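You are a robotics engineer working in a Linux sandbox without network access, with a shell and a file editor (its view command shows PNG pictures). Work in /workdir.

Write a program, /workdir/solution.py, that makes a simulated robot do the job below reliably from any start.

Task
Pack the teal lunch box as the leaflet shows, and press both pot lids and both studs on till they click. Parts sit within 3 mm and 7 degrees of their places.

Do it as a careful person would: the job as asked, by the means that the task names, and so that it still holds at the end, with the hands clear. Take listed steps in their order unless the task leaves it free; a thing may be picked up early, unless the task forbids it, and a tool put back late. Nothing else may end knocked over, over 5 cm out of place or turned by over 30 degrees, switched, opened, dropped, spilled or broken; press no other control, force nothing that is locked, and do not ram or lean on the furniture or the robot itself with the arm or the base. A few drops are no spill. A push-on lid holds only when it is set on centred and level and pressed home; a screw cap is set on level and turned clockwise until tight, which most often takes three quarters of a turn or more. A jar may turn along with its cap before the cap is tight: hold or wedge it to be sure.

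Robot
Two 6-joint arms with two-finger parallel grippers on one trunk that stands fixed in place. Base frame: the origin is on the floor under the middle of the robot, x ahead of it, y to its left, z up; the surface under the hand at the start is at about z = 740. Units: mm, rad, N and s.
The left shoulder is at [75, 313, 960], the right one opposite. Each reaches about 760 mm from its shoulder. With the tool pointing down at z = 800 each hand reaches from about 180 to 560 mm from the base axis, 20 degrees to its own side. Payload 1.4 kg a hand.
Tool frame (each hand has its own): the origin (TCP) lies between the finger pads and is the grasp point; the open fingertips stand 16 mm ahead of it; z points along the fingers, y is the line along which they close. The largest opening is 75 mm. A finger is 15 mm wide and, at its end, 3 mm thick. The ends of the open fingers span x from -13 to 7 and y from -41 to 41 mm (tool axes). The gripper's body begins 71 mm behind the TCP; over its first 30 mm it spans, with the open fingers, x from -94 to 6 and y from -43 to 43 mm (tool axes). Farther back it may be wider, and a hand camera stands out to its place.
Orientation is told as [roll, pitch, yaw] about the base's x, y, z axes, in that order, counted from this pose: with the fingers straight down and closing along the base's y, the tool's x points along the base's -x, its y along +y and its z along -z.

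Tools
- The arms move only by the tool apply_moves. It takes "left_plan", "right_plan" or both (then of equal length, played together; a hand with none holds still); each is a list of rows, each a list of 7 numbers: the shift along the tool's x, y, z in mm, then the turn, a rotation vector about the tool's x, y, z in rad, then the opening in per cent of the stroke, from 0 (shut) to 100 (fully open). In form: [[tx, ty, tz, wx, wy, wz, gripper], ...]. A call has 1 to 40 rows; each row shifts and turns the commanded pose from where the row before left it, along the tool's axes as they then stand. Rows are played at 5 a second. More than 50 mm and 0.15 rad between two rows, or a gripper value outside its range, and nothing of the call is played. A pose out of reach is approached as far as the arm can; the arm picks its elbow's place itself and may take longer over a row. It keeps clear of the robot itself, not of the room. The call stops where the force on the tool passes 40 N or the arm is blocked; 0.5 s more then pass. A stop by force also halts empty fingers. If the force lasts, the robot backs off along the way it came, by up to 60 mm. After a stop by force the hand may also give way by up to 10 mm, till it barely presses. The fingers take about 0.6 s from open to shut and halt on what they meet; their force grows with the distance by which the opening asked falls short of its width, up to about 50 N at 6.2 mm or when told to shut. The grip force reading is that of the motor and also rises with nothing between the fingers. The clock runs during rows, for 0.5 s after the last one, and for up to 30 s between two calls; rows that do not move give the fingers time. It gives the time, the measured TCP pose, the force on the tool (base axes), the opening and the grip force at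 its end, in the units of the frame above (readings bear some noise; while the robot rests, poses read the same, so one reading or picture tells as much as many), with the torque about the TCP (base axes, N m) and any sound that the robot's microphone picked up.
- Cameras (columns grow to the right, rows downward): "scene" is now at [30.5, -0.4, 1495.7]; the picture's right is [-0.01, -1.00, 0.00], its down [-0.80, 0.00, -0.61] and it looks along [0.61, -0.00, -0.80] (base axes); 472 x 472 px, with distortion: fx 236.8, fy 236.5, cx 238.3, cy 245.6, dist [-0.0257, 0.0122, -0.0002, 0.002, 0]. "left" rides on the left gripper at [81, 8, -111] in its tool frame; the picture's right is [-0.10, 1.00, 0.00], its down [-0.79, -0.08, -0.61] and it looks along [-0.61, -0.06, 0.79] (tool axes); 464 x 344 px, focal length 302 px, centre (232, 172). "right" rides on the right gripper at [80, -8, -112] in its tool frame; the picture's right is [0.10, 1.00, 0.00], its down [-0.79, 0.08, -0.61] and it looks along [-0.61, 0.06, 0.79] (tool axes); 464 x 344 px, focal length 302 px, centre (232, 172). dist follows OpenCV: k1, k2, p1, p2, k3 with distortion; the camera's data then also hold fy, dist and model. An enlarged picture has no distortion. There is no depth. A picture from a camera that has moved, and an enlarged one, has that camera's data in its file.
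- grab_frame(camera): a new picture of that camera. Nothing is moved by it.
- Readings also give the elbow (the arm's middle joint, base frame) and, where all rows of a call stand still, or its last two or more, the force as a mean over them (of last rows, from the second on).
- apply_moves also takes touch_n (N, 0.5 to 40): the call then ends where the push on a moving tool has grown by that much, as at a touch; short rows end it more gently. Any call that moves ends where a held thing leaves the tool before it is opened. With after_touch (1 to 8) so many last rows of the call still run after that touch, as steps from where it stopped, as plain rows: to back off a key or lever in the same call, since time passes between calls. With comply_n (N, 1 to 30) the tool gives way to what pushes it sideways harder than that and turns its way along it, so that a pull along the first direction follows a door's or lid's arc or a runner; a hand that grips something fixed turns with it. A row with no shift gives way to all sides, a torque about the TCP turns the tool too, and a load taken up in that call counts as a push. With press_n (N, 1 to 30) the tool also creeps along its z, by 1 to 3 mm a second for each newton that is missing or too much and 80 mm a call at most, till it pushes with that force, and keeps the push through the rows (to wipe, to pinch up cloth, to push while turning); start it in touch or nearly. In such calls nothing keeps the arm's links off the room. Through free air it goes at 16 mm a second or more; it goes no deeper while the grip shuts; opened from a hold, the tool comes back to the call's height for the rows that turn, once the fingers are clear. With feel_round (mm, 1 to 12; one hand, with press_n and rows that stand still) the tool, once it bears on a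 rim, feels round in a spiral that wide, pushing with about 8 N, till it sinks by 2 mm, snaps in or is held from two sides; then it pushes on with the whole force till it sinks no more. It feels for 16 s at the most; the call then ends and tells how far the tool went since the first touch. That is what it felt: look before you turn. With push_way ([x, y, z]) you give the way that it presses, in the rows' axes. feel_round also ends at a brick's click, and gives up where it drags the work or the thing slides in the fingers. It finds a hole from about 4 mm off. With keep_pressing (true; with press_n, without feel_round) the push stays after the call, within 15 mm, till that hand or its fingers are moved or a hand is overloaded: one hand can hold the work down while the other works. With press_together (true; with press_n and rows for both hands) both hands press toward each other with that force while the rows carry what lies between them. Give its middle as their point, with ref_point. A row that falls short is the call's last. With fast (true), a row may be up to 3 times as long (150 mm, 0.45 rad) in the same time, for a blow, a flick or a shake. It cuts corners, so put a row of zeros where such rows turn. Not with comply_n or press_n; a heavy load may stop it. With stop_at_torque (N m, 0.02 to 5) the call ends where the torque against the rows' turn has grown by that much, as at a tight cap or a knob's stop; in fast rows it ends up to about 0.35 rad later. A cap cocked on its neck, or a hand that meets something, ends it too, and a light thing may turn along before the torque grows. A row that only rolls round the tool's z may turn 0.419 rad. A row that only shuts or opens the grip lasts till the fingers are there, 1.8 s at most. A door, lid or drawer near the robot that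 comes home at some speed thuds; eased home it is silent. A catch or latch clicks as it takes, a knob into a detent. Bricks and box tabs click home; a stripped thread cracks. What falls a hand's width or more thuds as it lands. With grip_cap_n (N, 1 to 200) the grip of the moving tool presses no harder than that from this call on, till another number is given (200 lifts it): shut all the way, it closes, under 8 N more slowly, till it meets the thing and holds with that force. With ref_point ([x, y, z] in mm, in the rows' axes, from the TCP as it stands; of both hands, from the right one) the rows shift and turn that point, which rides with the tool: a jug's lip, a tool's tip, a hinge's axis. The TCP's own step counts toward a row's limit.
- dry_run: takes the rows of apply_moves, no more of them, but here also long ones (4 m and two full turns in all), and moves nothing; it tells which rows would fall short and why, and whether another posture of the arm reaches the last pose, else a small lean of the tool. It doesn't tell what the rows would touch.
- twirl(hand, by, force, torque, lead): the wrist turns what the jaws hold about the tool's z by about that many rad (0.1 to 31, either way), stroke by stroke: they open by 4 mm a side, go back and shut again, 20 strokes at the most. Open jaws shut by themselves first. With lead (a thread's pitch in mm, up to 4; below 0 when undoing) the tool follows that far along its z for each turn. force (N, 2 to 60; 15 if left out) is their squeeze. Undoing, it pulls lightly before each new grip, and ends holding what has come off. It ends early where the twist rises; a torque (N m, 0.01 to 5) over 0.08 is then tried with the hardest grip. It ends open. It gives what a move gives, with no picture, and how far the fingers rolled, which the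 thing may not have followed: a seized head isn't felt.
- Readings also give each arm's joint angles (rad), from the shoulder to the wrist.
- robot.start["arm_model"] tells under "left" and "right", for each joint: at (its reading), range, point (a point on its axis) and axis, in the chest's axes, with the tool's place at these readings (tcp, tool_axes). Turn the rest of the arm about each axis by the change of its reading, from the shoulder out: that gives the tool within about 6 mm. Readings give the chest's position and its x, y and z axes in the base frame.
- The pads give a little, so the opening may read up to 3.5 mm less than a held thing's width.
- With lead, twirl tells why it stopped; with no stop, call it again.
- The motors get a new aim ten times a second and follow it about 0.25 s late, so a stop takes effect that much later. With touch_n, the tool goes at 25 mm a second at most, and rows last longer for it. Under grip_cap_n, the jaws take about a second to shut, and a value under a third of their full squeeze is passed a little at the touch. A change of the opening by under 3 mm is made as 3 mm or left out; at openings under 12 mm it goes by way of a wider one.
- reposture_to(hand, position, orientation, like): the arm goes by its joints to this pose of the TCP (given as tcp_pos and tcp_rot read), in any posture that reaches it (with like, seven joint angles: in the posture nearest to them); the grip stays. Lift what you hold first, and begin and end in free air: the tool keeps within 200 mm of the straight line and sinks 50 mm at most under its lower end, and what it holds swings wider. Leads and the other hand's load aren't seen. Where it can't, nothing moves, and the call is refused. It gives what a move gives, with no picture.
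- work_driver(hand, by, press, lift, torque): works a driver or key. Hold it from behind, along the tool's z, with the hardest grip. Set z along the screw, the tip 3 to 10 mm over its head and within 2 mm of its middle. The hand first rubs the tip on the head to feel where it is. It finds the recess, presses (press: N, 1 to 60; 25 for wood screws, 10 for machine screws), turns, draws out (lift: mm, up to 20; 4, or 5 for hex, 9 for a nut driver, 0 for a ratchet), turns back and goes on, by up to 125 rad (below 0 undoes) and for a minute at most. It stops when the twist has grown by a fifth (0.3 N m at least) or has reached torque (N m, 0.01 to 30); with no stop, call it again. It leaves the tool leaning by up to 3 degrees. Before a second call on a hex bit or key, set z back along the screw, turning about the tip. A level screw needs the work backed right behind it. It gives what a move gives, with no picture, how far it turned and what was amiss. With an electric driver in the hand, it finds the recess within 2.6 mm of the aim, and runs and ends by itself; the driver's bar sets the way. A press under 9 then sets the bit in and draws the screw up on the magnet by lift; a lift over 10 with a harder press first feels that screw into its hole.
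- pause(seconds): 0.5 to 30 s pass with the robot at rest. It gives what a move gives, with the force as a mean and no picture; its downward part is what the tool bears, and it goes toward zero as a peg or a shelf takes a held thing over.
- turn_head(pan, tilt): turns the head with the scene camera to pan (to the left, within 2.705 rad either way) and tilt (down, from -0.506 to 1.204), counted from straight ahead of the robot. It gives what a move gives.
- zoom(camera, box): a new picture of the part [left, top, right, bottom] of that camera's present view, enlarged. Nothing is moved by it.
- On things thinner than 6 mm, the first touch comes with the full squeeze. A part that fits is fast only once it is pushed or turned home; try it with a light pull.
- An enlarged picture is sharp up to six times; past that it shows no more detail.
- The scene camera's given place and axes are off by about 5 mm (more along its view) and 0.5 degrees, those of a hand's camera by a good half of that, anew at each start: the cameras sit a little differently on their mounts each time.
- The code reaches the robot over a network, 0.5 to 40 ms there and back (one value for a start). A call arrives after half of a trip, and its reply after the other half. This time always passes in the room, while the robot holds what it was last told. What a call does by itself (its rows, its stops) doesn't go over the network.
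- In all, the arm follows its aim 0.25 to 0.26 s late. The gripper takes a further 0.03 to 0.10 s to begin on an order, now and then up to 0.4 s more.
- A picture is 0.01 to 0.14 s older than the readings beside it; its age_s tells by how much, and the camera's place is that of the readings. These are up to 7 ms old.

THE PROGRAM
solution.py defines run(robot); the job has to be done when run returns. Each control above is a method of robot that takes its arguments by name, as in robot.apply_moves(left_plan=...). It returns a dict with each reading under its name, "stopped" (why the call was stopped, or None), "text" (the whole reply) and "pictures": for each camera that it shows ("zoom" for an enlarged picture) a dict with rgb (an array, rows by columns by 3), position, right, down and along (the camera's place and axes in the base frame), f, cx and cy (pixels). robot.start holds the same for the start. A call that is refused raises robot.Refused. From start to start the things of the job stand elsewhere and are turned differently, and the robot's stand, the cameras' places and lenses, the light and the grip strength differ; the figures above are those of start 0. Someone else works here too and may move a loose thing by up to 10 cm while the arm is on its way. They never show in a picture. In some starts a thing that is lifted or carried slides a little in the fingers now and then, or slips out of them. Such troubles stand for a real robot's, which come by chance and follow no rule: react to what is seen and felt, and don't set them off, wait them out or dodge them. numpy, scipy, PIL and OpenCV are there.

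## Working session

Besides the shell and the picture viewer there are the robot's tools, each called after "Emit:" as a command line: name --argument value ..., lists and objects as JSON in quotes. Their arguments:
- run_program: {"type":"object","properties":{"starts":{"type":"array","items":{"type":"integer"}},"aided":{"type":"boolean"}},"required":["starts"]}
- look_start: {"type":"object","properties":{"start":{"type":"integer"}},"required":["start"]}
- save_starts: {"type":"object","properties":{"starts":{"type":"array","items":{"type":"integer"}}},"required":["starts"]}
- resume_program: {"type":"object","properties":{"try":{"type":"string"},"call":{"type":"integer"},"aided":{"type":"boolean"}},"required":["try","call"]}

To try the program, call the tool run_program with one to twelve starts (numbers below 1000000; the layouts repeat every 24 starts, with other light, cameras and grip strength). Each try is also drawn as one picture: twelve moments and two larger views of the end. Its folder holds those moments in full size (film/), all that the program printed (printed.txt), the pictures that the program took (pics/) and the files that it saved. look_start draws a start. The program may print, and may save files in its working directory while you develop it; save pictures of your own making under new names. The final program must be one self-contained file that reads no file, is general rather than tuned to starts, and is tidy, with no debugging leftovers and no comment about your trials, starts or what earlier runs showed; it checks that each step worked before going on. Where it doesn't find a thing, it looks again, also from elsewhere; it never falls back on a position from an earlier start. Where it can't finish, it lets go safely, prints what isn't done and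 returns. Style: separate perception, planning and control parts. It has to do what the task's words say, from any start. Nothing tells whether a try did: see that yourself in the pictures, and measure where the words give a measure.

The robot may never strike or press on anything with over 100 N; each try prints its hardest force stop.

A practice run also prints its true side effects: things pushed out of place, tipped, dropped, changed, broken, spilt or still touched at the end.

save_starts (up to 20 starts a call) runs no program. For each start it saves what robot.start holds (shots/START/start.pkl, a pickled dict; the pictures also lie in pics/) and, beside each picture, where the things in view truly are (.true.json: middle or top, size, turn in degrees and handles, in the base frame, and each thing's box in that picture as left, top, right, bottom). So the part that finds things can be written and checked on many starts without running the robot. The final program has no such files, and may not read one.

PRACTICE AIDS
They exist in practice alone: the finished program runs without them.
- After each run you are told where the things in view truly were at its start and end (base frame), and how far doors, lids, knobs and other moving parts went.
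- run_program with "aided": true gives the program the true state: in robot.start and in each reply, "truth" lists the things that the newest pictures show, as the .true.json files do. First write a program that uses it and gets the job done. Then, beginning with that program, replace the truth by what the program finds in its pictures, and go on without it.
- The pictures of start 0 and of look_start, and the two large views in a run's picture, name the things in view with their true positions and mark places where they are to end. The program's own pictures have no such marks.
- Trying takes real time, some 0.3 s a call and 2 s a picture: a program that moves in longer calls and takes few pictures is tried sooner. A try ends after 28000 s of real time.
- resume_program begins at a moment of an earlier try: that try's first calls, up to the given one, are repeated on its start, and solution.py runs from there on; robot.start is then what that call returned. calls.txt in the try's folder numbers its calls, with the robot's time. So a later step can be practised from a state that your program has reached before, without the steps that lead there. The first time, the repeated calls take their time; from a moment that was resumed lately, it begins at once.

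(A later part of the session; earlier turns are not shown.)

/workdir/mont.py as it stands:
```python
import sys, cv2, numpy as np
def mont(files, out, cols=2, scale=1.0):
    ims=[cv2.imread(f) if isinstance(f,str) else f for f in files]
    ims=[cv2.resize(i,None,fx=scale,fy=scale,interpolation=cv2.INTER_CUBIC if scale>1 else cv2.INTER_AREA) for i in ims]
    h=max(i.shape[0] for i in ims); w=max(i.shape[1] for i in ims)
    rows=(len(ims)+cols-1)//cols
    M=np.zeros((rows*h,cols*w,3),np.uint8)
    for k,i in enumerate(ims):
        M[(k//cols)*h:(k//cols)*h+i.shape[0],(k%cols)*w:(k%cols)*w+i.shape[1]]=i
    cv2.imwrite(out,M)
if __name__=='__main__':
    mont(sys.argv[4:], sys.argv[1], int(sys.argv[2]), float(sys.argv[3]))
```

```bash
cd /workdir && cat src/e_world.py
```

```text
# ----------------------------------------------------------------------------------------------
# Perception: where the things and the cameras are
# ----------------------------------------------------------------------------------------------

def spread_of(shifts, turns):
    """A covariance of nudges from deviations in mm and degrees, each one number or three."""
    return np.diag(np.r_[np.ones(3) * shifts, np.ones(3) * np.radians(turns)] ** 2)


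def lever(arm):
    """How a nudge about one point moves a pose that lies at arm from it."""
    A = np.eye(6)
    A[:3, 3:] = np.cross(arm, np.eye(3))
    return A


def slant(T):
    """By how many degrees a pose is off having one of its axes upright."""
    return np.degrees(np.arccos(min(np.abs(T[2, :3]).max(), 1.0)))


LYING_LEVEL = spread_of((5, 5, 0.3), (0.3, 0.3, 8))
LYING_ANYHOW = spread_of((5, 5, 3), 10)
SEATED = spread_of((2, 2, 0.4), (3, 3, 2))
JOGGED = spread_of((1, 1, 0.05), (0.05, 0.05, 0.7))  # what may happen to a thing between two looks
BELIEVED = 0.5  # the least quality of a fit that is taken for the thing


class Mount:
    """What is known of the errors in a camera's given place: their mean and their covariance."""

    def __init__(self, spread):
        self.state, self.spread, self.given = np.zeros(len(spread)), spread, np.eye(4)

    def camera(self, state):
        return nudged(self.given, state)

    def jacobian(self, state):
        here = self.camera(state)
        return np.array([difference(self.camera(state + 1e-5 * e), here) / 1e-5 for e in np.eye(len(state))]).T


class ArmMount(Mount):
    """How an arm's true pose differs from its readings.

    The state has six numbers each for the joints' zeros, their give under load, the place of the arm's base,
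    and a remainder at the tool that changes from place to place.
    """

    REMAINDER = spread_of(0.8, 0.25)

    def __init__(self, hand, eye):
        zeros, give = np.array([0.02, 0.02, 0.03, 0.06, 0.06, 0.06]), np.array([1e-4, 0.001, 0.003, 0.01, 0.015, 1e-4])
        super().__init__(block_diag(np.diag(zeros ** 2), np.diag(give ** 2), spread_of(10, 0.4), self.REMAINDER))
        self.state[:12] = 0, 0.01, -0.03, 0, 0, 0, 0, 0, 0.008, 0.013, 0.048, 0
        self.kinematics, self.eye, self.q = Kinematics(hand), eye, np.zeros(6)  # eye: the camera's pose on the tool
        self.eye_spread = spread_of(3.0, 0.3)

    def errors(self, state, q):
        return state[:6] + state[6:12] * self.kinematics.torques(q)

    def frame(self, state):
        return nudged(pose(p=self.kinematics.base), state[12:18]) @ pose(p=-self.kinematics.base)

    def tool(self, q, state=None):
        """The tool's true pose when the joints read q."""
        state = self.state if state is None else state
        return nudged(self.frame(state) @ self.kinematics.chain(q + self.errors(state, q))[0], state[18:])

    def joints(self, T):
        """What the joints read when the tool is truly at T."""
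        q = self.kinematics.joints(inverse(self.frame(self.state)) @ nudged(T, -self.state[18:]))
        return q - self.errors(self.state, q - self.errors(self.state, q))

    def ease(self, poses):
        q = self.kinematics.joints(inverse(self.frame(self.state)) @ poses)
        return np.minimum(self.kinematics.ease(q - self.errors(self.state, HOME)), self.kinematics.ease(q) + 0.4)

    def camera(self, state):
        return self.tool(self.q, state) @ self.eye

    def jacobian(self, state):
        T, points, axes = self.kinematics.chain(self.q + self.errors(state, self.q))
        eye = apply(T, self.eye[:3, 3])
        joints = np.c_[np.cross(axes, eye - points), axes].T
        return np.hstack([joints, joints * self.kinematics.torques(self.q),
                          lever(eye - self.kinematics.base), lever(eye - T[:3, 3])])

    def arrive(self, q):
        """Take a new posture; the farther it is from the last, the less of the remainder holds."""
        distance, angle = gap(self.tool(q), self.tool(self.q))
        kept = np.exp(-(distance / 150) ** 2 - (angle / 30) ** 2 - 0.005)
        fade = np.r_[np.ones(18), np.full(6, kept)]
        self.q, self.state, self.spread = q, self.state * fade, self.spread * np.outer(fade, fade)
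        self.spread[18:, 18:] += (1 - kept ** 2) * self.REMAINDER


@dataclass(eq=False)
class Thing:
    kind: Kind
    pose: np.ndarray = None  # None while its place is not known
    spread: np.ndarray = None
    packed: np.ndarray = None  # its pose in the box, once it is there
    grip: np.ndarray = None  # its pose in the tool, while it is held

    def __str__(self):
        return self.kind.name


@dataclass(eq=False)
class Sighting:
    thing: Thing
    fit: Fit
    camera: np.ndarray  # the camera's pose that the fit took for granted


def reconcile(mount, sightings):
    """The mount's state and spread, and the pose and spread of each sighted thing, that agree best."""
    state, stiffness = mount.state, np.linalg.inv(mount.spread)
    priors = [s.thing.spread + JOGGED for s in sightings]
    for last in (False, False, True):
        camera, J = mount.camera(state), mount.jacobian(state)
        normal, slope, terms = stiffness.copy(), stiffness @ (state - mount.state), []
        for s, prior in zip(sightings, priors):
            seen = camera @ inverse(s.camera) @ s.fit.pose
            ray = seen[:3, 3] - camera[:3, 3]
            slack = prior + spread_of(0.15, 0.15) + np.outer(*[np.r_[0.003 * ray, 0, 0, 0]] * 2)
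            gain = np.linalg.inv(np.eye(6) + s.fit.information @ slack)
            B, W = lever(ray) @ J, gain @ s.fit.information
            force = W @ difference(seen, s.thing.pose) + gain @ s.fit.pull
            normal, slope = normal + B.T @ W @ B, slope + B.T @ force
            terms.append((B, W, force, slack))
        spread = np.linalg.inv(normal)
        step = -spread @ slope
        state, places = state + step, []
        for k, (B, W, force, slack) in enumerate(terms):
            prior, force = priors[k], force + W @ B @ step
            carried = prior @ W @ B
            places.append((nudged(sightings[k].thing.pose, prior @ force),
                           prior - prior @ W @ prior + carried @ spread @ carried.T))
            if force @ slack @ force > 30 and not last:  # too far off to be an error of measurement: it has moved
                priors[k] = prior + LYING_LEVEL
    return state, spread, places


class World:
    """All things of the job, and the means to find them in a picture and to follow them."""

    COUNTS = ((BOX, 1), (FOOD_BOARD, 1), (LID_BOARD, 1), (CLEAR_LID, 1), (ICE_PACK, 1), (DIVIDER, 3),
              (RED_POT, 1), (YELLOW_POT, 1), (RED_LID, 1), (YELLOW_LID, 1), (FLAPJACK, 1), (CUCUMBER, 1),
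              (SANDWICH, 2), (CHEESE, 1), (STUD, 2))

    def __init__(self):
        self.things = [Thing(kind) for kind, count in self.COUNTS for _ in range(count)]
        self.box, self.boards, self.fixtures = self.things[0], self.things[1:3], self.things[:3]
        self.clutter = []  # corners of patches of whatever else lies on the table

    def all(self, kind):
        return [thing for thing in self.things if thing.kind is kind]

    def known(self, but=None):
        """The things that lie in a known place."""
        return [thing for thing in self.things if thing.pose is not None and thing.grip is None and thing is not but]

    def lost(self):
        return [thing for thing in self.things if thing.pose is None]

    def solids(self, but=None):
        return [item for thing in self.known(but) for item in placed_solids(thing.kind, thing.pose)]

    def ground(self, point, margin=0.0):
        """The height of the table, the board or the box's floor at a point."""
        for thing, height in ((self.box, FLOOR), *((board, BOARD) for board in self.boards)):
            if thing.pose is not None:
                if (np.abs(apply(inverse(thing.pose), point)[:2]) < np.array(thing.kind.size[:2]) / 2 + margin).all():
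                    return TABLE + height
        return TABLE

    def follow(self, view, mount, things):
        """Refine the things' places and the camera's from a picture. Gives the fit of each thing."""
        sightings, fits, state, spread = [], {}, mount.state, mount.spread
        for thing in things:
            view.pose = mount.camera(state)
            A = lever(thing.pose[:3, 3] - view.eye) @ mount.jacobian(state)
            doubt = thing.spread + 4 * JOGGED + A @ spread @ A.T
            tries = int(np.clip(np.sqrt(np.trace(doubt[:3, :3])) - 3, 2, 40))
            fits[thing] = best_fit(view, thing.kind, thing.pose, doubt, self.solids(but=thing), tries)
            if fits[thing].quality > BELIEVED:
                sightings.append(Sighting(thing, fits[thing], view.pose))
                state, spread, places = reconcile(mount, sightings)
        if sightings:
            mount.state, mount.spread = state, spread
            for sighting, place in zip(sightings, places):
                sighting.thing.pose, sighting.thing.spread = place
            self.carry_packed([sighting.thing for sighting in sightings])
        view.pose = mount.camera(state)
        return fits

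    def carry_packed(self, sighted=()):
        """Keep what is packed in its place in the box."""
        for thing in self.things:
            if thing.packed is not None and self.box.pose is not None:
                if thing in sighted:
                    thing.packed = inverse(self.box.pose) @ thing.pose
                thing.pose = self.box.pose @ thing.packed

    def search(self, view, things, doubt=np.zeros((6, 6))):
        """Look all over a picture for those of the things that are lost; the clearest are settled first."""
        size = view.rgb.shape[1::-1]
        spots = view.at_level(np.mgrid[3:size[0]:6, 3:size[1]:6].T, TABLE + 15)
        hidden = (first_met(view, view.screens, spots.reshape(-1, 3))[1] < 1).reshape(spots.shape[:2])
        masks = [cv2.resize(np.float32(mask), size) > 0.5 for mask in (self.on_table(spots, 40), hidden)]
        guesses = {}
        for needed in (0.8, 0.62, BELIEVED):
            for thing in things:
                if thing.pose is None:
                    if thing.kind not in guesses:
                        guesses[thing.kind] = self.guesses(view, thing, *masks)
                    self.seek(view, thing, guesses[thing.kind], needed, doubt)
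        self.carry_packed()

    def guesses(self, view, thing, region, hidden):
        """Poses worth trying for a lost thing, each with its spread."""
        for other in self.known():
            if other not in self.fixtures or thing in self.fixtures:
                hidden = hidden | (silhouette(view, other.kind, other.pose, region.shape) > 0)
        evidence = np.where(hidden, 0.4, region * likeness(cv2.GaussianBlur(view.rgb, (0, 0), 0.7), thing.kind.colours))
        ground = (lambda _: TABLE) if thing in self.fixtures else self.ground
        found = [(T, LYING_LEVEL) for _, T in likely_poses(view, thing.kind, np.float32(evidence), ground)
                 if self.on_table(T[:3, 3])]
        return [(board.pose @ seat, SEATED) for board in self.boards if board.pose is not None
                for meant, seat in board.kind.seats if meant is thing.kind] + found[:4 + 6 * len(self.all(thing.kind))]

    def seek(self, view, thing, guesses, needed, doubt):
        kind, others, best, tries = thing.kind, self.solids(), needed, 0 if needed > 0.7 else 4
        for guess, spread in guesses:
            if self.overlaps(kind, guess, True):
                continue
            fit = best_fit(view, kind, guess, spread + doubt, others, tries)
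            score = fit.quality + 0.25 * (spread is SEATED and fit.quality > 0.45)
            steps = [self.ground(guess[:3, 3], way * kind.radius) for way in (-1, 1)]
            if thing not in self.fixtures and spread is LYING_LEVEL and 0.15 < fit.quality < 0.95:
                askew = best_fit(view, kind, kind.standing(guess, np.mean(steps)), LYING_ANYHOW + doubt, others, tries)
                handicap = 0.05 if steps[0] < steps[1] and slant(askew.pose) > 5 else 0.25
                if askew.quality - handicap > score or self.overlaps(kind, fit.pose, False):
                    fit, spread, score = askew, LYING_ANYHOW, askew.quality - 0.03
                    fit.pose = self.grounded(kind, fit.pose, view.eye)
            if score > best and not self.overlaps(kind, fit.pose, spread is not LYING_LEVEL):
                best, thing.pose = score, fit.pose
                thing.spread = np.linalg.inv(np.linalg.inv(spread) + 0.05 * fit.information)
            if best > 0.92 and thing not in self.fixtures:
                break

    def grounded(self, kind, T, eye):
        """T moved along the line of sight till the thing's lowest corner rests on what is under it."""
        lowest, ray = min(apply(T, kind.corners), key=lambda corner: corner[2]), unit(T[:3, 3] - eye)
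        return shift(*ray * np.clip((self.ground(lowest, -2.0) - lowest[2]) / ray[2], -12, 12)) @ T

    def on_table(self, points, margin=0.0):
        middle, half = (50.0, 680.0) if self.box.pose is None else (self.box.pose[1, 3], 600.0)
        return (np.abs(points[..., 0] - 440) < 310 + margin) & (np.abs(points[..., 1] - middle) < half + margin)

    def overlaps(self, kind, T, but_boards):
        """Whether a thing in that pose would be well inside another."""
        middle = kind.corners.mean(axis=0)
        core = apply(T, middle + np.vstack([share * (kind.corners - middle) for share in (0, 0.4, 0.75)]))
        return any(solid.distance(apply(inverse(other.pose), core)).min() < -1.0 for other in self.known()
                   if not (but_boards and other in self.boards) for solid, _ in other.kind.solids)


def table_tint(rgb):
    """The colour of the table in a picture that shows much of it, or None."""
    pixels = np.float32(rgb[::4, ::4])
    hue, saturation, value = cv2.split(cv2.cvtColor(pixels / 255, cv2.COLOR_RGB2HSV))
    wooden = (hue > 15) & (hue < 46) & (saturation > 0.27) & (saturation < 0.68) & (value > 0.3)
    return np.median(pixels[wooden], axis=0) if wooden.mean() > 0.08 else None


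def given_pose(picture):
    R = Rotation.from_matrix(np.array([picture["right"], picture["down"], picture["along"]]).T).as_matrix()
    return pose(R, picture["position"])


def stitch(tiles):
    """One picture from enlarged parts of a camera's view."""
    focal = tiles[0]["f"]
    low = np.min([-np.array([t["cx"], t["cy"]]) / t["f"] for t in tiles], axis=0) * focal
    high = np.max([(t["rgb"].shape[1::-1] - np.array([t["cx"], t["cy"]])) / t["f"] for t in tiles], axis=0) * focal
    size = tuple(np.int32(high - low))
    total = np.zeros((size[1], size[0], 4), np.float32)
    for tile in tiles:
        scale, (rows, columns) = focal / tile["f"], tile["rgb"].shape[:2]
        weight = np.outer(*(np.minimum(np.arange(n), np.arange(n)[::-1]).clip(0.01, 30) for n in (rows, columns)))
        layer = np.float32(np.dstack([tile["rgb"], np.ones((rows, columns))]) * weight[..., None])
        M = np.c_[np.eye(2) * scale, (0.5 - np.array([tile["cx"], tile["cy"]])) * scale - low - 0.5]
        total += cv2.warpAffine(layer, M, size)
    return {**tiles[0], "rgb": total[..., :3] / (total[..., 3:] + 1e-9), "cx": -low[0], "cy": -low[1]}
```

```bash
cd /workdir && cat src/g_plan.py dev/pl1.py dev/common.py dev/dbg.py dev/base1.py
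```

```text
# ----------------------------------------------------------------------------------------------
# Planning: grasps, stopovers, routes and viewpoints
# ----------------------------------------------------------------------------------------------

PINCH = 9.0  # how far ahead of the TCP the pads bear
OPEN_TO_TAKE, OPEN_TO_LEAVE = 14.0, 4.0  # beyond the thing's width


def finger_points():
    """Points through both fingers: x, y beyond the opening, z, the side, and how far out in the finger (0 to 1)."""
    points = []
    for z in (16, 13, 10, 6, 2, -2, -6, -10, -15, -21, -28, -35, -42, -50):
        x0, x1, y0, y1 = (np.interp(-z, -FINGER[:, 0], column) for column in FINGER.T[1:])
        for x in np.linspace(x0, x1, 2 + int((x1 - x0) / (4.5 if z > -20 else 12))):
            points += [(x, side * (y0 + out * (y1 - y0)), z, side, out) for out in (0, 0.5, 1) for side in (-1, 1)]
    return np.float32(points)


def surface_points(corners, spacing):
    """Points all over a convex piece."""
    solid, low, high = Solid(corners), corners.min(axis=0), corners.max(axis=0)
    grid = np.stack(np.meshgrid(*(np.linspace(a, b, 2 + int((b - a) / spacing)) for a, b in zip(low, high))), -1)
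    return np.float32(np.vstack([grid[np.abs(solid.distance(grid)) < 0.3 * spacing], corners[::1 + len(corners) // 40]]))


FINGER_POINTS = finger_points()
BODY_POINTS = np.vstack([surface_points(PALM, 22), surface_points(CAMERA, 22), WRIST], dtype=np.float32)


def swept_fingers(widths, openings):
    """For each grip, points through the room that the fingers sweep from the opening to the width."""
    widths, openings = np.float32(widths)[:, None], np.float32(openings)[:, None]
    points = np.tile(FINGER_POINTS[:, :3], (len(widths), 1, 1))
    points[..., 1] += FINGER_POINTS[:, 3] * (widths + FINGER_POINTS[:, 4] * (openings - widths)) / 2
    return points


def carried(poses, points):
    """The points in each of the poses."""
    poses = np.float32(poses)
    return points @ poses[:, :3, :3].transpose(0, 2, 1) + poses[:, None, :3, 3]


class Terrain:
    """The height of all that the hand must not touch, on three maps with ever wider margins."""

    MARGINS, CORNER, SHAPE = (0, 3, 8), np.float32([-60, -850]), (1000, 1700)
    ROBOT = [block((-60, 166), both(1700), (TABLE, 918))] + [
        cylinder(80, (TABLE, 1250), centre=(60, y)) for y in (-300, 300)]

    def __init__(self, solids=(), clutter=()):
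        self.maps = np.full((len(self.MARGINS), *self.SHAPE), TABLE, np.float32)
        pieces = [(apply(T, solid.corners), 0) for T, solid, _ in solids] + [(piece, 0) for piece in self.ROBOT]
        for corners, first in sorted(pieces + [(piece, -1) for piece in clutter], key=lambda p: p[0][:, 2].max()):
            hull, top = cv2.convexHull(np.int32((corners[:, :2] - self.CORNER)[:, ::-1] * 8)), corners[:, 2].max()
            for heights, margin in zip(self.maps[first:], self.MARGINS[first:]):
                cv2.fillConvexPoly(heights, hull, float(top), shift=3)
                cv2.polylines(heights, [hull], True, float(top), max(2 * margin - 1, 1), shift=3)

    def clearance(self, points, maps=(-1,)):
        """How far each set of points is above each of those maps."""
        rows, columns = (np.clip(np.int32(points[..., k] - self.CORNER[k] + 0.5), 0, self.SHAPE[k] - 1) for k in (0, 1))
        cells = rows * self.SHAPE[1] + columns
        return [(points[..., 2] - self.maps[k].take(cells)).min(axis=-1) for k in maps]

    def crowding(self, tools, widths, spare):
        """A cost for tool poses that grows as the hand comes near anything, and is infinite if it touches."""
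        swept = swept_fingers(widths, np.minimum(widths + spare, STROKE))
        tight, near, wide = self.clearance(carried(tools, swept), (0, 1, 2))
        body, = self.clearance(carried(tools, BODY_POINTS))
        cost = 0.12 * np.clip(4 - tight, 0, 4) + 1.2 * (near < 0.5) + 0.4 * (wide < 0.5) + 0.04 * np.clip(20 - body, 0, 20)
        return np.where((tight > 0.5) & (body > 4), cost + 2.0 * (wide < -20) * (spare > OPEN_TO_LEAVE), np.inf)


@dataclass(eq=False)
class Grasps:
    """Ways to hold a kind of thing, as the tool's poses in its axes; its symmetries give the rest."""
    poses: np.ndarray
    widths: np.ndarray
    costs: np.ndarray


@cache
def grasps_of(kind):
    halves, axes, found = np.array(kind.size) / 2, np.eye(3), []
    for closing in {2: (0, 1, 2), 4: (0, 2), ROUND: (0,)}[kind.sides]:
        across = [k for k in range(3) if k != closing]
        offsets = [{0.0} | {way * (halves[k] - inset) for way in (-1, 1) for inset in (5, 9, 14)
                            if halves[k] > inset + 2 and (kind.sides != ROUND or k == 2)} for k in across]
        for angle in np.radians(np.arange(0, 360, 7.5)) if kind.size[closing] < STROKE - 6 else ():
            along = np.cos(angle) * axes[across[0]] + np.sin(angle) * axes[across[1]]
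            R = np.array([np.cross(axes[closing], along), axes[closing], along]).T
            for pinch in np.array(list(itertools.product(*offsets))) @ axes[across]:
                if (pinch * along).max() < 0.01 and np.count_nonzero(pinch) < 2:
                    depth = np.min((halves - np.abs(pinch))[across] / (np.abs(along[across]) + 1e-6)) + 16 - PINCH
                    found += [(pose(R, pinch) @ spin(EX, skew) @ shift(0, 0, -PINCH), kind.size[closing],
                               0.07 * max(21 - depth, 0) + 0.13 * abs(skew)) for skew in (0, -6, 6, -12, 12)]
    poses, widths, costs = map(np.array, zip(*found))
    hand = np.concatenate([swept_fingers(widths + 10, widths + 10)[:, ::3], np.tile(BODY_POINTS, (len(widths), 1, 1))], 1)
    points, free = carried(poses, hand), np.ones(len(poses), bool)
    for solid, _ in kind.solids:
        low, high = solid.corners.min(axis=0) - 1, solid.corners.max(axis=0) + 1
        free &= ~((points > low) & (points < high)).all(axis=2).any(axis=1)
    return Grasps(poses[free], widths[free], costs[free])


def strain(mount, tools, middle):
    """A cost for tool poses that grows with the lean, the weight's lever and nearness to the arm's limits."""
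    cost, down = np.full(len(tools), np.inf), np.flatnonzero(tools[:, 2, 2] < -np.cos(np.radians(58)))
    tools = tools[down]
    ease = np.minimum(mount.ease(tools), mount.ease(raised(tools, 70)) + 0.15)
    arm = np.linalg.norm((tools[:, :2, 3] + PINCH * tools[:, :2, 2] - middle[:2]), axis=1)
    lean = np.arccos(np.clip(-tools[:, 2, 2], 0, 1))
    cost[down] = np.where(ease > 0, 1.5 * (1 - np.minimum(ease, 1)) ** 2 + 0.8 * lean ** 2 + 0.025 * arm, np.inf)
    return cost


@dataclass(eq=False)
class Leg:
    """One carry: the hand, its pose in the thing's axes, and where the thing is put (None: in its place)."""
    hand: str
    grasp: np.ndarray
    width: float
    stopover: np.ndarray
    cost: float


class Planner:
    LEG_COST = 3.0
    CLEARANCE = 20.0  # under the hand and its load on the way

    def __init__(self, world, mounts):
        self.world, self.mounts = world, mounts

    def terrain(self, but=None):
        return Terrain(self.world.solids(but), self.world.clutter)

    def rate(self, kind, T, terrain, spare, grasps=None, hands=HANDS):
        """For a thing in a pose: the cost of each grasp, by hand, symmetry and grasp."""
        grasps = grasps or grasps_of(kind)
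        tools = ((T @ kind.symmetries)[:, None] @ grasps.poses).reshape(-1, 4, 4)
        costs = np.array([strain(self.mounts[hand], tools, T[:3, 3]) for hand in hands])
        widths, useful = np.tile(grasps.widths, len(kind.symmetries)), np.flatnonzero(np.isfinite(costs).any(axis=0))
        for part in np.array_split(useful, 1 + len(useful) // 300):
            costs[:, part] += terrain.crowding(tools[part], widths[part], spare)
        return costs.reshape(len(hands), len(kind.symmetries), -1)

    def first_leg(self, thing, goal):
        """The first carry of the cheapest way to the goal, with up to two stopovers to change grip or hand."""
        kind, terrain, grasps = thing.kind, self.terrain(but=thing), grasps_of(thing.kind)
        taking = self.rate(kind, thing.pose, terrain, OPEN_TO_TAKE) + grasps.costs
        start, onward = taking.min(axis=1), self.rate(kind, goal, terrain, OPEN_TO_LEAVE).min(axis=1)[None]
        stopovers = [None]
        if (start + onward).min() > 2 * self.LEG_COST:
            poses, costs = self.stopovers(kind, terrain)
            stopovers += poses
            if poses:
                flat, base = costs.reshape(len(poses), -1), np.tile(grasps.costs, len(HANDS)) + self.LEG_COST
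                rest = (flat + base + onward.ravel()).min(axis=1)
                by_two = (flat + rest[:, None]).min(axis=0)
                rest = np.minimum(rest, (flat + base + by_two).min(axis=1))
                onward = np.concatenate([onward, costs + rest[:, None, None]])
        total = start + onward
        stop, hand, grasp = np.unravel_index(total.argmin(), total.shape)
        if np.isfinite(total.min()):
            symmetry = kind.symmetries[taking[hand, :, grasp].argmin()]
            return Leg(HANDS[hand], symmetry @ grasps.poses[grasp], grasps.widths[grasp], stopovers[stop], total.min())
        return None

    def stopovers(self, kind, terrain, grasps=None, hands=HANDS):
        """Poses on free spots of the table, and the cost of each grasp there by hand."""
        grasps, poses, costs = grasps or grasps_of(kind), [], []
        spots, bare = self.free_spots(terrain, kind.radius), Terrain()
        for rest in kind.rests:
            tools = (rest @ kind.symmetries)[:, None] @ grasps.poses
            symmetry, grasp = np.nonzero(tools[..., 2, 2] < -np.cos(np.radians(58)))
            tools, rest = tools[symmetry, grasp] @ np.eye(4), kind.standing(rest, TABLE)
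            crowding = bare.crowding(shift(450, 0, rest[2, 3]) @ tools, grasps.widths[grasp], OPEN_TO_TAKE)
            tools, grasp, crowding = (a[np.isfinite(crowding)] for a in (tools, grasp, crowding))
            upright_round = kind.sides == ROUND and abs(rest[2, 2]) > 0.5
            for spot, yaw in itertools.product(spots, range(0, 1 if upright_round else 360, 30)):
                T = shift(*spot, 0) @ spin(EZ, yaw)
                placed, cost = raised(T @ tools, rest[2, 3]), np.full((len(hands), len(grasps.costs)), np.inf)
                for row, hand in zip(cost, hands):
                    each = strain(self.mounts[hand], placed, T[:3, 3]) + crowding + 0.1 / kind.steadiness(rest)
                    useful = np.flatnonzero(np.isfinite(each))
                    blocked = terrain.clearance(carried(placed[useful], BODY_POINTS[::3]))[0] < 12
                    np.minimum.at(row, grasp[useful[~blocked]], each[useful[~blocked]])
                poses.append(T @ rest)
                costs.append(cost)
        return poses, np.float32(costs)

    def free_spots(self, terrain, radius):
        """Up to three places on the bare table, apart from each other, with the most room about them."""
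        room = cv2.distanceTransform(np.uint8(terrain.maps[-1] < TABLE + 1), cv2.DIST_L2, 3)
        middle, spots = self.world.box.pose[1, 3], []
        grid = [np.array([x, y]) for x in range(250, 420, 10) for y in np.arange(-380, 381, 10) + middle]

        def worth(spot):
            space = room[tuple(np.int32(spot - Terrain.CORNER))] - radius
            return min(space, 50) - 0.04 * abs(spot[1]) - 0.05 * abs(spot[0] - 330) if space > 8 else -np.inf

        for spot in sorted(grid, key=worth, reverse=True):
            if len(spots) < 3 and worth(spot) > -np.inf and all(np.linalg.norm(spot - s) > 110 for s in spots):
                spots.append(spot)
        return spots

    def put_down(self, hand, thing, width, goal):
        """The turn among a held thing's symmetries in which the hand best brings it to the goal, or None."""
        grasp = Grasps(inverse(thing.grip)[None], np.array([width]), np.zeros(1))
        costs = self.rate(thing.kind, goal, self.terrain(), OPEN_TO_LEAVE, grasp, [hand]).ravel()
        return thing.kind.symmetries[costs.argmin()] if np.isfinite(costs.min()) else None

    def somewhere_safe(self, hand, thing, width):
        """The best free place for a held thing, or None."""
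        grasp = Grasps(inverse(thing.grip)[None], np.array([width]), np.zeros(1))
        poses, costs = self.stopovers(thing.kind, self.terrain(), grasp, [hand])
        return poses[costs.argmin()] if poses and np.isfinite(costs.min()) else None

    def route(self, hand, start, goal, load=None):
        """Stretches of poses that lead low but clear from start to goal: up, over by the joints, and down."""
        mount, terrain = self.mounts[hand], self.terrain()
        points = [swept_fingers([0], [STROKE])[0], BODY_POINTS]
        if load is not None:
            points += [np.float32(apply(load.grip, surface_points(solid.corners, 10))) for solid, _ in load.kind.solids]
        points = np.vstack(points)

        def lifts(poses):
            return np.maximum(self.CLEARANCE - terrain.clearance(carried(poses, points))[0], 0)

        first, last = (raised(T, lift) for T, lift in zip((start, goal), lifts(np.array([start, goal]))))
        a, b, best = mount.joints(first), mount.joints(last), None
        shares = np.linspace(0, 1, 3 + int(np.abs(b - a).max() / 0.03))
        for bulge in (0, 0.3, 0.6, 1.0):
            inward = bulge * (HOME - (a + b) / 2) * (0, 1, 1, 1, 1, 0)
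            poses = np.array([mount.tool(a + (b - a) * s + 4 * s * (1 - s) * inward) for s in shares])
            poses = poses if load is None else kept_level(mount, poses, shares)
            needed = maximum_filter1d(lifts(poses), 3)
            poses[:, 2, 3] += arch(shares, needed)
            worth = min(mount.ease(poses).min(), -0.1) - needed.max() / 1000 - bulge / 20
            if best is None or worth > best[0]:
                best = worth, poses
            if worth > -0.2:
                break
        return [[start, best[1][0]], list(best[1]), [best[1][-1], goal]]

    def viewpoint(self, hand, point, distance, roll=0.0):
        """A tool pose, clear of all things, from which the hand's camera looks at a point; or None."""
        mount, poses, costs = self.mounts[hand], [], []
        for yaw, lean, farther in itertools.product(range(-180, 180, 15), range(-45, 46, 15), (1, 1.25, 1.5)):
            T = spin(EZ, yaw) @ spin(EY, -lean) @ pose(DOWN)
            sight = unit(T[:3, :3] @ (-0.45, 0, 0.89))
            poses.append(pose(T[:3, :3], point - distance * farther * sight - T[:3, :3] @ mount.eye[:3, 3]))
            costs.append(abs(lean) / 50 + 3 * farther)
        poses = np.array(poses)
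        clearance, = self.terrain().clearance(carried(poses, np.vstack([swept_fingers([0], [STROKE])[0], BODY_POINTS])))
        eyes = carried(poses, mount.eye[None, :3, 3])[:, 0]
        costs = costs + np.abs(mount.kinematics.joints(poses)[:, 5] - roll)
        costs[(mount.ease(poses) < 0.4) | (clearance < 55) | (eyes[:, 0] < min(point[0], 200))] = np.inf
        return poses[costs.argmin()] if np.isfinite(costs.min()) else None


def arch(xs, heights):
    """The lowest line over the heights that never dips."""
    points = np.c_[np.r_[xs, xs[0], xs[-1]], np.r_[heights, -1, -1]]
    top = np.sort([k for k in ConvexHull(points).vertices if k < len(xs)])
    return np.interp(xs, xs[top], heights[top])


def kept_level(mount, poses, shares):
    """The poses turned so that a load tips no more on the way than it must, if the arm can follow that."""
    level = poses.copy()
    for T, share in zip(level, shares):
        up = unit((1 - share) * poses[0, 2, :3] + share * poses[-1, 2, :3])
        T[:3, :3] = turn_onto(T[:3, :3] @ up, EZ) @ T[:3, :3]
    return level if mount.ease(level).min() > min(mount.ease(poses).min(), 0.1) - 0.1 else poses
from dbg import *
G=load_src('a_geom','b_kin','c_parts','d_vision','e_world','g_plan',g=globals())
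def get_world(s):
    f=f'/workdir/tmp/world{s}.pkl'
    if not os.path.exists(f):
        pic=pickle.load(open(f'/workdir/tmp/mosaic{s}.pkl','rb'));w=pic['rgb'].shape[1]
        view=View(np.float32(pic['rgb']*TABLE_TINT/table_tint(pic['rgb'][:,w//4:3*w//4])),pic['f'],np.array([pic['cx'],pic['cy']]),given_pose(pic));view.screen(np.eye(4),[Solid(PLATFORM)])
        m=Mount(spread_of((.01,.01,8),(.6,.6,.001)));m.given=view.pose;W=World()
        W.search(view,W.things[:3],spread_of((0,0,8),.6))
        for t in W.known(): t.pose=t.kind.standing(pose(turn_onto(t.pose[:3,2],EZ)@t.pose[:3,:3],t.pose[:3,3]),TABLE);t.spread=LYING_LEVEL
        W.follow(view,m,W.known());W.search(view,W.things)
        pickle.dump([t.pose for t in W.things],open(f,'wb'))
    W=World()
    for t,p in zip(W.things,pickle.load(open(f,'rb'))): t.pose=p
    if s==8:
        W.all(SANDWICH)[1].pose=shift(195,314,763)@spin(EZ,-107);W.all(STUD)[1].pose=W.all(STUD)[1].pose@spin(EX,180);W.all(RED_POT)[0].pose=shift(355,561,761)
    return W
def seat(k,x,y,z=FLOOR): return k,k.standing(shift(x,y,0),z)
SEATS=[seat(DIVIDER,-74.5,0),seat(DIVIDER,9.5,24),seat(DIVIDER,9.5,-24),(ICE_PACK,seat(ICE_PACK,-32.4,0)[1]@spin(EZ,90)),seat(SANDWICH,-74.5,35.75),seat(SANDWICH,-74.5,-35.75),seat(CHEESE,9.5,-47.75),seat(CUCUMBER,9.5,0),seat(FLAPJACK,9.5,47.75),
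 seat(RED_POT,POT_X,-POT_Y),seat(YELLOW_POT,POT_X,POT_Y),seat(RED_LID,POT_X,-POT_Y,35),seat(YELLOW_LID,POT_X,POT_Y,35),seat(CLEAR_LID,0,0,RIM),seat(STUD,-PEG_X,0,RIM+EYELET),seat(STUD,PEG_X,0,RIM+EYELET)]
def describe(T): return f"L{np.degrees(np.arccos(-T[2,2])):.0f}"
if __name__=='__main__':
  for s in map(int,sys.argv[1:]):
    W=get_world(s);eye=shift(81,8,-111);P=Planner(W,{h:ArmMount(h,eye) for h in HANDS});o=[];t0=time.time()
    for kind,T in SEATS:
        t=[t for t in W.all(kind) if t.packed is None][0];goal=W.box.pose@T;d=''
        for n in range(4):
            leg=P.first_leg(t,goal)
            if leg is None: d+=' NONE';break
            d+=f" {leg.hand[0]}{leg.cost:.1f} w{leg.width:.0f} {describe(t.pose@leg.grasp)}";sk=np.degrees(np.arccos(abs(leg.grasp[:3,1]).max().clip(0,1))) if kind.sides!=ROUND else abs(np.degrees(np.arcsin(leg.grasp[2,1])))
            if sk>1: d+=f's{sk:.0f}'
            if leg.stopover is None: break
            t.pose=leg.stopover;d+='>'
        t.pose=goal;t.packed=T;o.append(kind.name.replace('yellow','y')[:9]+d)
    print('==',s,round(time.time()-t0),'s:','; '.join(o))
import sys,glob,json,pickle,os
sys.path.insert(0,'/workdir')
def load_src(*names,g=None):
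    g=g if g is not None else {}
    for n in ('_head',)+names:
        f=f'/workdir/src/{n}.py'
        exec(compile(open(f).read(),f,'exec'),g)
    return g
import cv2, numpy as np
from scipy.optimize import least_squares
np.set_printoptions(precision=2,suppress=True,linewidth=220)
def old_pics(run):
    log=pickle.load(open(run+'/log.pkl','rb'))
    fs=sorted(f for f in glob.glob(run+'/pics/*.png') if not os.path.basename(f).startswith('000'))
    E=[e for e in log[1:] if e['pictures']]
    assert len(E)==len(fs),(len(E),len(fs))
    out=[]
    for e,f in zip(E,fs):
        d=dict(list(e['pictures'].values())[0]);d['rgb']=cv2.imread(f)[:,:,::-1].copy();d['camera']=e['kw']['camera'];d['state']=e['state'];d['file']=f;d['cmd']=e['cmd'];d['zoom']=e['call']=='zoom'
        out.append(d)
    return log,out
def new_pics(run):
    log=pickle.load(open(run+'/log.pkl','rb'))
    out=[]
    for e in log[1:]:
        if e['pictures']:
            d=dict(list(e['pictures'].values())[0]);d['camera']=e['kw']['camera'];d['state']=e['state'];d['cmd']=e['cmd'];d['zoom']=e['call']=='zoom';out.append(d)
    return log,out
from mont import mont
def show(ims,out='/workdir/tmp/a.png',cols=3,scale=1.0,labels=None):
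    L=[]
    for k,i in enumerate(ims):
        i=np.ascontiguousarray(i[:,:,::-1])
        if labels is not None: cv2.putText(i,str(labels[k]),(4,16),0,0.55,(255,0,255),2)
        L.append(i)
    mont(L,out,cols,scale)
from common import *
import time
def draw(view,items,G,scale=1,crop=None,labels=True):
    """items: list of (kind,T,others)"""
    im=cv2.resize(np.clip(view.rgb,0,255).astype(np.uint8),None,fx=scale,fy=scale,interpolation=cv2.INTER_CUBIC)
    for kind,T,others in items:
        e=G['Edges'](view,kind,T,others)
        if not len(e): continue
        o,s=e.measure(3);b=(s*np.exp(-.5*(o/1.2)**2)).argmax(1);r=np.arange(len(e));ok=(s[r,b]>.25)&(abs(o[r,b])<max(1.1,.5*e.scale))
        for p,k in zip(e.pixels,ok): cv2.circle(im,tuple(int(x*8) for x in p*scale-.5),8,(255,0,255) if k else (255,255,0),-1,cv2.LINE_AA,3)
    return im
def draw_world(view,W,G,scale=1): return draw(view,[(t.kind,t.pose,W.solids(but=t)) for t in W.known()],G,scale)
NAMES={'teal lunch box':'lunch box','ham sandwich':'sandwich','cheese block':'cheese','cucumber chunk':'cucumber','clear lunch box lid':'clear lid','press stud':'stud'}
def centre(t,G): 
    c=t.kind.corners;return G['apply'](t.pose,(c.min(0)+c.max(0))/2)
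import numpy as np, pickle, time
from scipy.spatial.transform import Rotation as Rot
DOWN=np.diag([-1.,1.,-1.])
def pose(R=np.eye(3),p=(0,0,0)):
    T=np.eye(4);T[:3,:3]=R;T[:3,3]=p;return T
def inv(T):
    return pose(T[:3,:3].T,-T[:3,:3].T@T[:3,3])
def rv(v): return Rot.from_rotvec(v).as_matrix()
def read_pose(r,h):
    return pose(Rot.from_euler('xyz',r[h+'_tcp_rot']).as_matrix()@DOWN, r[h+'_tcp_pos'])
def tool(p,yaw=0,lean=0,side=0):
    d=np.radians
    return pose(rv([0,0,d(yaw)])@rv([0,-d(lean),0])@rv([d(side),0,0])@DOWN,p)
class R0:
    def __init__(s,robot):
        s.robot=robot;s.last=robot.start;s.n=0;s.log=[]
        s.cmd={h:read_pose(robot.start,h) for h in('left','right')};s.grip={'left':100,'right':100}
        s.keep('start',robot.start,{})
    def keep(s,name,r,kw):
        d={k:v for k,v in r.items() if k!='pictures'}
        d['pictures']={k:{a:b for a,b in v.items() } for k,v in r.get('pictures',{}).items()}
        d['call']=name;d['n']=s.n;d['kw']=kw;d['cmd']=dict(s.cmd)
        if 'left_tcp_pos' in r: s.last=r
        d['state']={k:v for k,v in s.last.items() if k not in('pictures','text','truth','arm_model')}
        s.log.append(d)
    def call(s,name,**kw):
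        r=getattr(s.robot,name)(**kw);s.n+=1;s.keep(name,r,kw);return r
    def rows(s,h,T,step=45,grip=None,n=None):
        A=s.cmd[h];w=Rot.from_matrix(A[:3,:3].T@T[:3,:3]).as_rotvec();d=T[:3,3]-A[:3,3]
        n=n or max(1,int(np.ceil(max(np.linalg.norm(d)/step,np.linalg.norm(w)/0.14))))
        if grip is not None: s.grip[h]=grip
        out=[];P=A
        for i in range(1,n+1):
            Q=pose(A[:3,:3]@rv(w*i/n),A[:3,3]+d*i/n);D=inv(P)@Q
            out.append([*map(float,D[:3,3]),*map(float,w/n),float(s.grip[h])]);P=Q
        s.cmd[h]=T
        return out
    def move(s,h,T,step=45,grip=None,still=0,**kw):
        rows=s.rows(h,T,step,grip)+[[0,0,0,0,0,0,s.grip[h]]]*still
        r=s.call('apply_moves',**{h+'_plan':rows},**kw)
        if r['stopped']: print('STOP',r['stopped']);s.cmd[h]=read_pose(r,h)
        return r
    def save(s): pickle.dump(s.log,open('log.pkl','wb'))
```

View /workdir/start0/pics/000_scene.png

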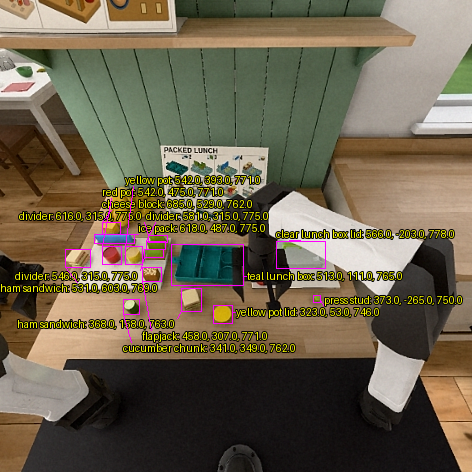

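```bash
cd /workdir/dev && export OMP_NUM_THREADS=1 OPENBLAS_NUM_THREADS=1 && python3 -c "
from common import *
p=pickle.load(open('/workdir/tmp/mosaic0.pkl','rb'));print(p['rgb'].shape,p['f'])
im=np.clip(p['rgb'],0,255).astype(np.uint8)
cv2.imwrite('/workdir/tmp/a.png',im[:,:,::-1])
"; cat ../solution.py | sed -n 44,200p | cut -c1-220 | head -120; ls ../runs ../runs/010_start0 ../runs/008_start0; cat ../truth.py; cat ../mont.py
```

```text
(659, 1759, 3) 874.1
    return pose(p=(x, y, z))


def spin(axis, degrees):
    return pose(turn(axis * np.radians(degrees)))


def inverse(T):
    return pose(T[:3, :3].T, -T[:3, :3].T @ T[:3, 3])


def apply(T, points):
    return np.asarray(points, float) @ T[:3, :3].T + T[:3, 3]


def nudged(T, step):
    """T shifted by step[:3] and turned about its own origin by step[3:], in the outer axes."""
    return pose(turn(step[3:]) @ T[:3, :3], T[:3, 3] + step[:3])


def difference(T, origin):
    """The step that nudges origin onto T."""
    return np.r_[T[:3, 3] - origin[:3, 3], turn_vector(T[:3, :3] @ origin[:3, :3].T)]


def raised(T, height):
    return shift(0, 0, height) @ T


def gap(A, B):
    """Distance (mm) and angle (degrees) between two poses."""
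    step = difference(A, B)
    return np.linalg.norm(step[:3]), np.degrees(np.linalg.norm(step[3:]))


def between(A, B, share):
    return nudged(A, difference(B, A) * share)


def heading(T):
    return np.degrees(np.arctan2(T[1, 0], T[0, 0]))


def ring(radius, z, count=48, centre=(0, 0)):
    angle = np.arange(count) * 2 * np.pi / count
    return np.c_[centre[0] + radius * np.cos(angle), centre[1] + radius * np.sin(angle), np.full(count, float(z))]


def rectangle(xs, ys, z, corner=0.0):
    """Outline of a level rectangle with rounded corners."""
    points = []
    for k, (x, y) in enumerate([(xs[1] - corner, ys[1] - corner), (xs[0] + corner, ys[1] - corner),
                                (xs[0] + corner, ys[0] + corner), (xs[1] - corner, ys[0] + corner)]):
        for angle in (k + np.linspace(0, 1, 5 if corner else 1)) * np.pi / 2:
            points.append((x + corner * np.cos(angle), y + corner * np.sin(angle), z))
    return np.array(points, float)


def layers(zs, edge):
    """Heights and insets of the slices through a prism whose top and bottom edges are rounded."""
    angles = np.linspace(0, np.pi / 2, 4) if edge else [0.0]
    return [(z + way * edge * (1 - np.sin(a)), edge * (1 - np.cos(a))) for z, way in zip(zs, (1, -1)) for a in angles]


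def block(xs, ys, zs, edge=0.0, corner=0.0):
    corner = max(corner, edge)
    return np.vstack([rectangle((xs[0] + d, xs[1] - d), (ys[0] + d, ys[1] - d), z, corner - d)
                      for z, d in layers(zs, edge)])


def cylinder(radius, zs, edge=0.0, centre=(0, 0), count=48):
    return np.vstack([ring(radius - d, z, count, centre) for z, d in layers(zs, edge)])


def both(size):
    return -size / 2, size / 2


class Solid:
    """A convex body, as the planes that bound it."""

    def __init__(self, corners):
        self.corners = np.asarray(corners, float)
        planes = ConvexHull(self.corners).equations
        _, first = np.unique(planes.round(3) + 0.0, axis=0, return_index=True)
        self.normals, self.offsets = planes[first, :3], planes[first, 3]
        self.centre = (self.corners.min(0) + self.corners.max(0)) / 2
        self.radius = np.linalg.norm(self.corners - self.centre, axis=1).max()

    def distance(self, points):
        """Distance of the points from the body, never overstated; negative inside."""
        return (points @ self.normals.T + self.offsets).max(axis=-1)

    def hides(self, eye, points, margin):
        """Which points the body, grown by margin, hides from the eye."""
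        start = self.normals @ eye + self.offsets - margin
        slope = (points - eye) @ self.normals.T
        slope = np.where(np.abs(slope) < 1e-9, 1e-9, slope)
        share = -start / slope
        enter = np.where(slope < 0, share, 0.0).max(axis=1)
        leave = np.where(slope > 0, share, 1.0).min(axis=1)
        return (enter < leave) & (enter < 1.0)


# ----------------------------------------------------------------------------------------------
# Arm kinematics
# ----------------------------------------------------------------------------------------------

HANDS = ("left", "right")


class Kinematics:
    """Closed-form kinematics of one arm. Joints: azimuth, shoulder, elbow, wrist pitch, wrist swing, roll."""

    SHOULDER_OFFSET, UPPER_ARM, WRIST = 20.0, 264.0, 74.0
    FOREARM, FOREARM_BEND = np.hypot(245.0, 60.0), np.arctan2(60.0, 245.0)
    TOOL = np.array([44.0, 0.0, 166.3])  # the TCP, seen from where the last two axes cross
    LOW = np.array([-2.58, -1.53, 0.04, -1.53, -1.53, -2.059])
    HIGH = np.array([2.58, 2.05, 3.05, 1.53, 1.53, 2.059])

../runs:
002_start0
003_start0
004_start0
005_start0
005_start4
005_start7
006_start0
006_start8
007_start1
007_start3
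008_start0
008_start1
008_start10
008_start11
008_start2
008_start3
008_start4
008_start5
008_start6
008_start7
008_start8
008_start9
009_start0
010_start0

../runs/008_start0:
calls.txt
film
film.png
log.pkl
pics
printed.txt
solution.py
things.pkl

../runs/010_start0:
calls.txt
film
film.png
log.pkl
pics
printed.txt
solution.py
import json,sys,glob,pickle
def things(s):
    T=[]
    for c in ('scene','left','right'):
        for t in json.load(open(f'shots/{s}/pics/000_{c}.true.json'))['things']:
            if not any(u['name']==t['name'] and u['centre']==t['centre'] for u in T): T.append(t)
    return T
if __name__=='__main__':
  for s in sys.argv[1:]:
    st=pickle.load(open(f'shots/{s}/start.pkl','rb'))
    sc=st['pictures']['scene']
    print('==',s, 'L',st['left_tcp_pos'],'R',st['right_tcp_pos'],'cam',sc['position'],sc['f'],st['head pan, tilt'], st['chest position'])
    print('  ', '; '.join(f"{t['name'].replace('lunch box ','').replace('ham ','').replace(' block','').replace(' chunk','').replace('press ','')} {[int(x) for x in t['centre']]} y{t['yaw']:.0f}"+(f" T{t['tilt']}" if t['tilt'] else '') for t in things(s)))
import sys, cv2, numpy as np
def mont(files, out, cols=2, scale=1.0):
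    ims=[cv2.imread(f) if isinstance(f,str) else f for f in files]
    ims=[cv2.resize(i,None,fx=scale,fy=scale,interpolation=cv2.INTER_CUBIC if scale>1 else cv2.INTER_AREA) for i in ims]
    h=max(i.shape[0] for i in ims); w=max(i.shape[1] for i in ims)
    rows=(len(ims)+cols-1)//cols
    M=np.zeros((rows*h,cols*w,3),np.uint8)
    for k,i in enumerate(ims):
        M[(k//cols)*h:(k//cols)*h+i.shape[0],(k%cols)*w:(k%cols)*w+i.shape[1]]=i
    cv2.imwrite(out,M)
if __name__=='__main__':
    mont(sys.argv[4:], sys.argv[1], int(sys.argv[2]), float(sys.argv[3]))
```

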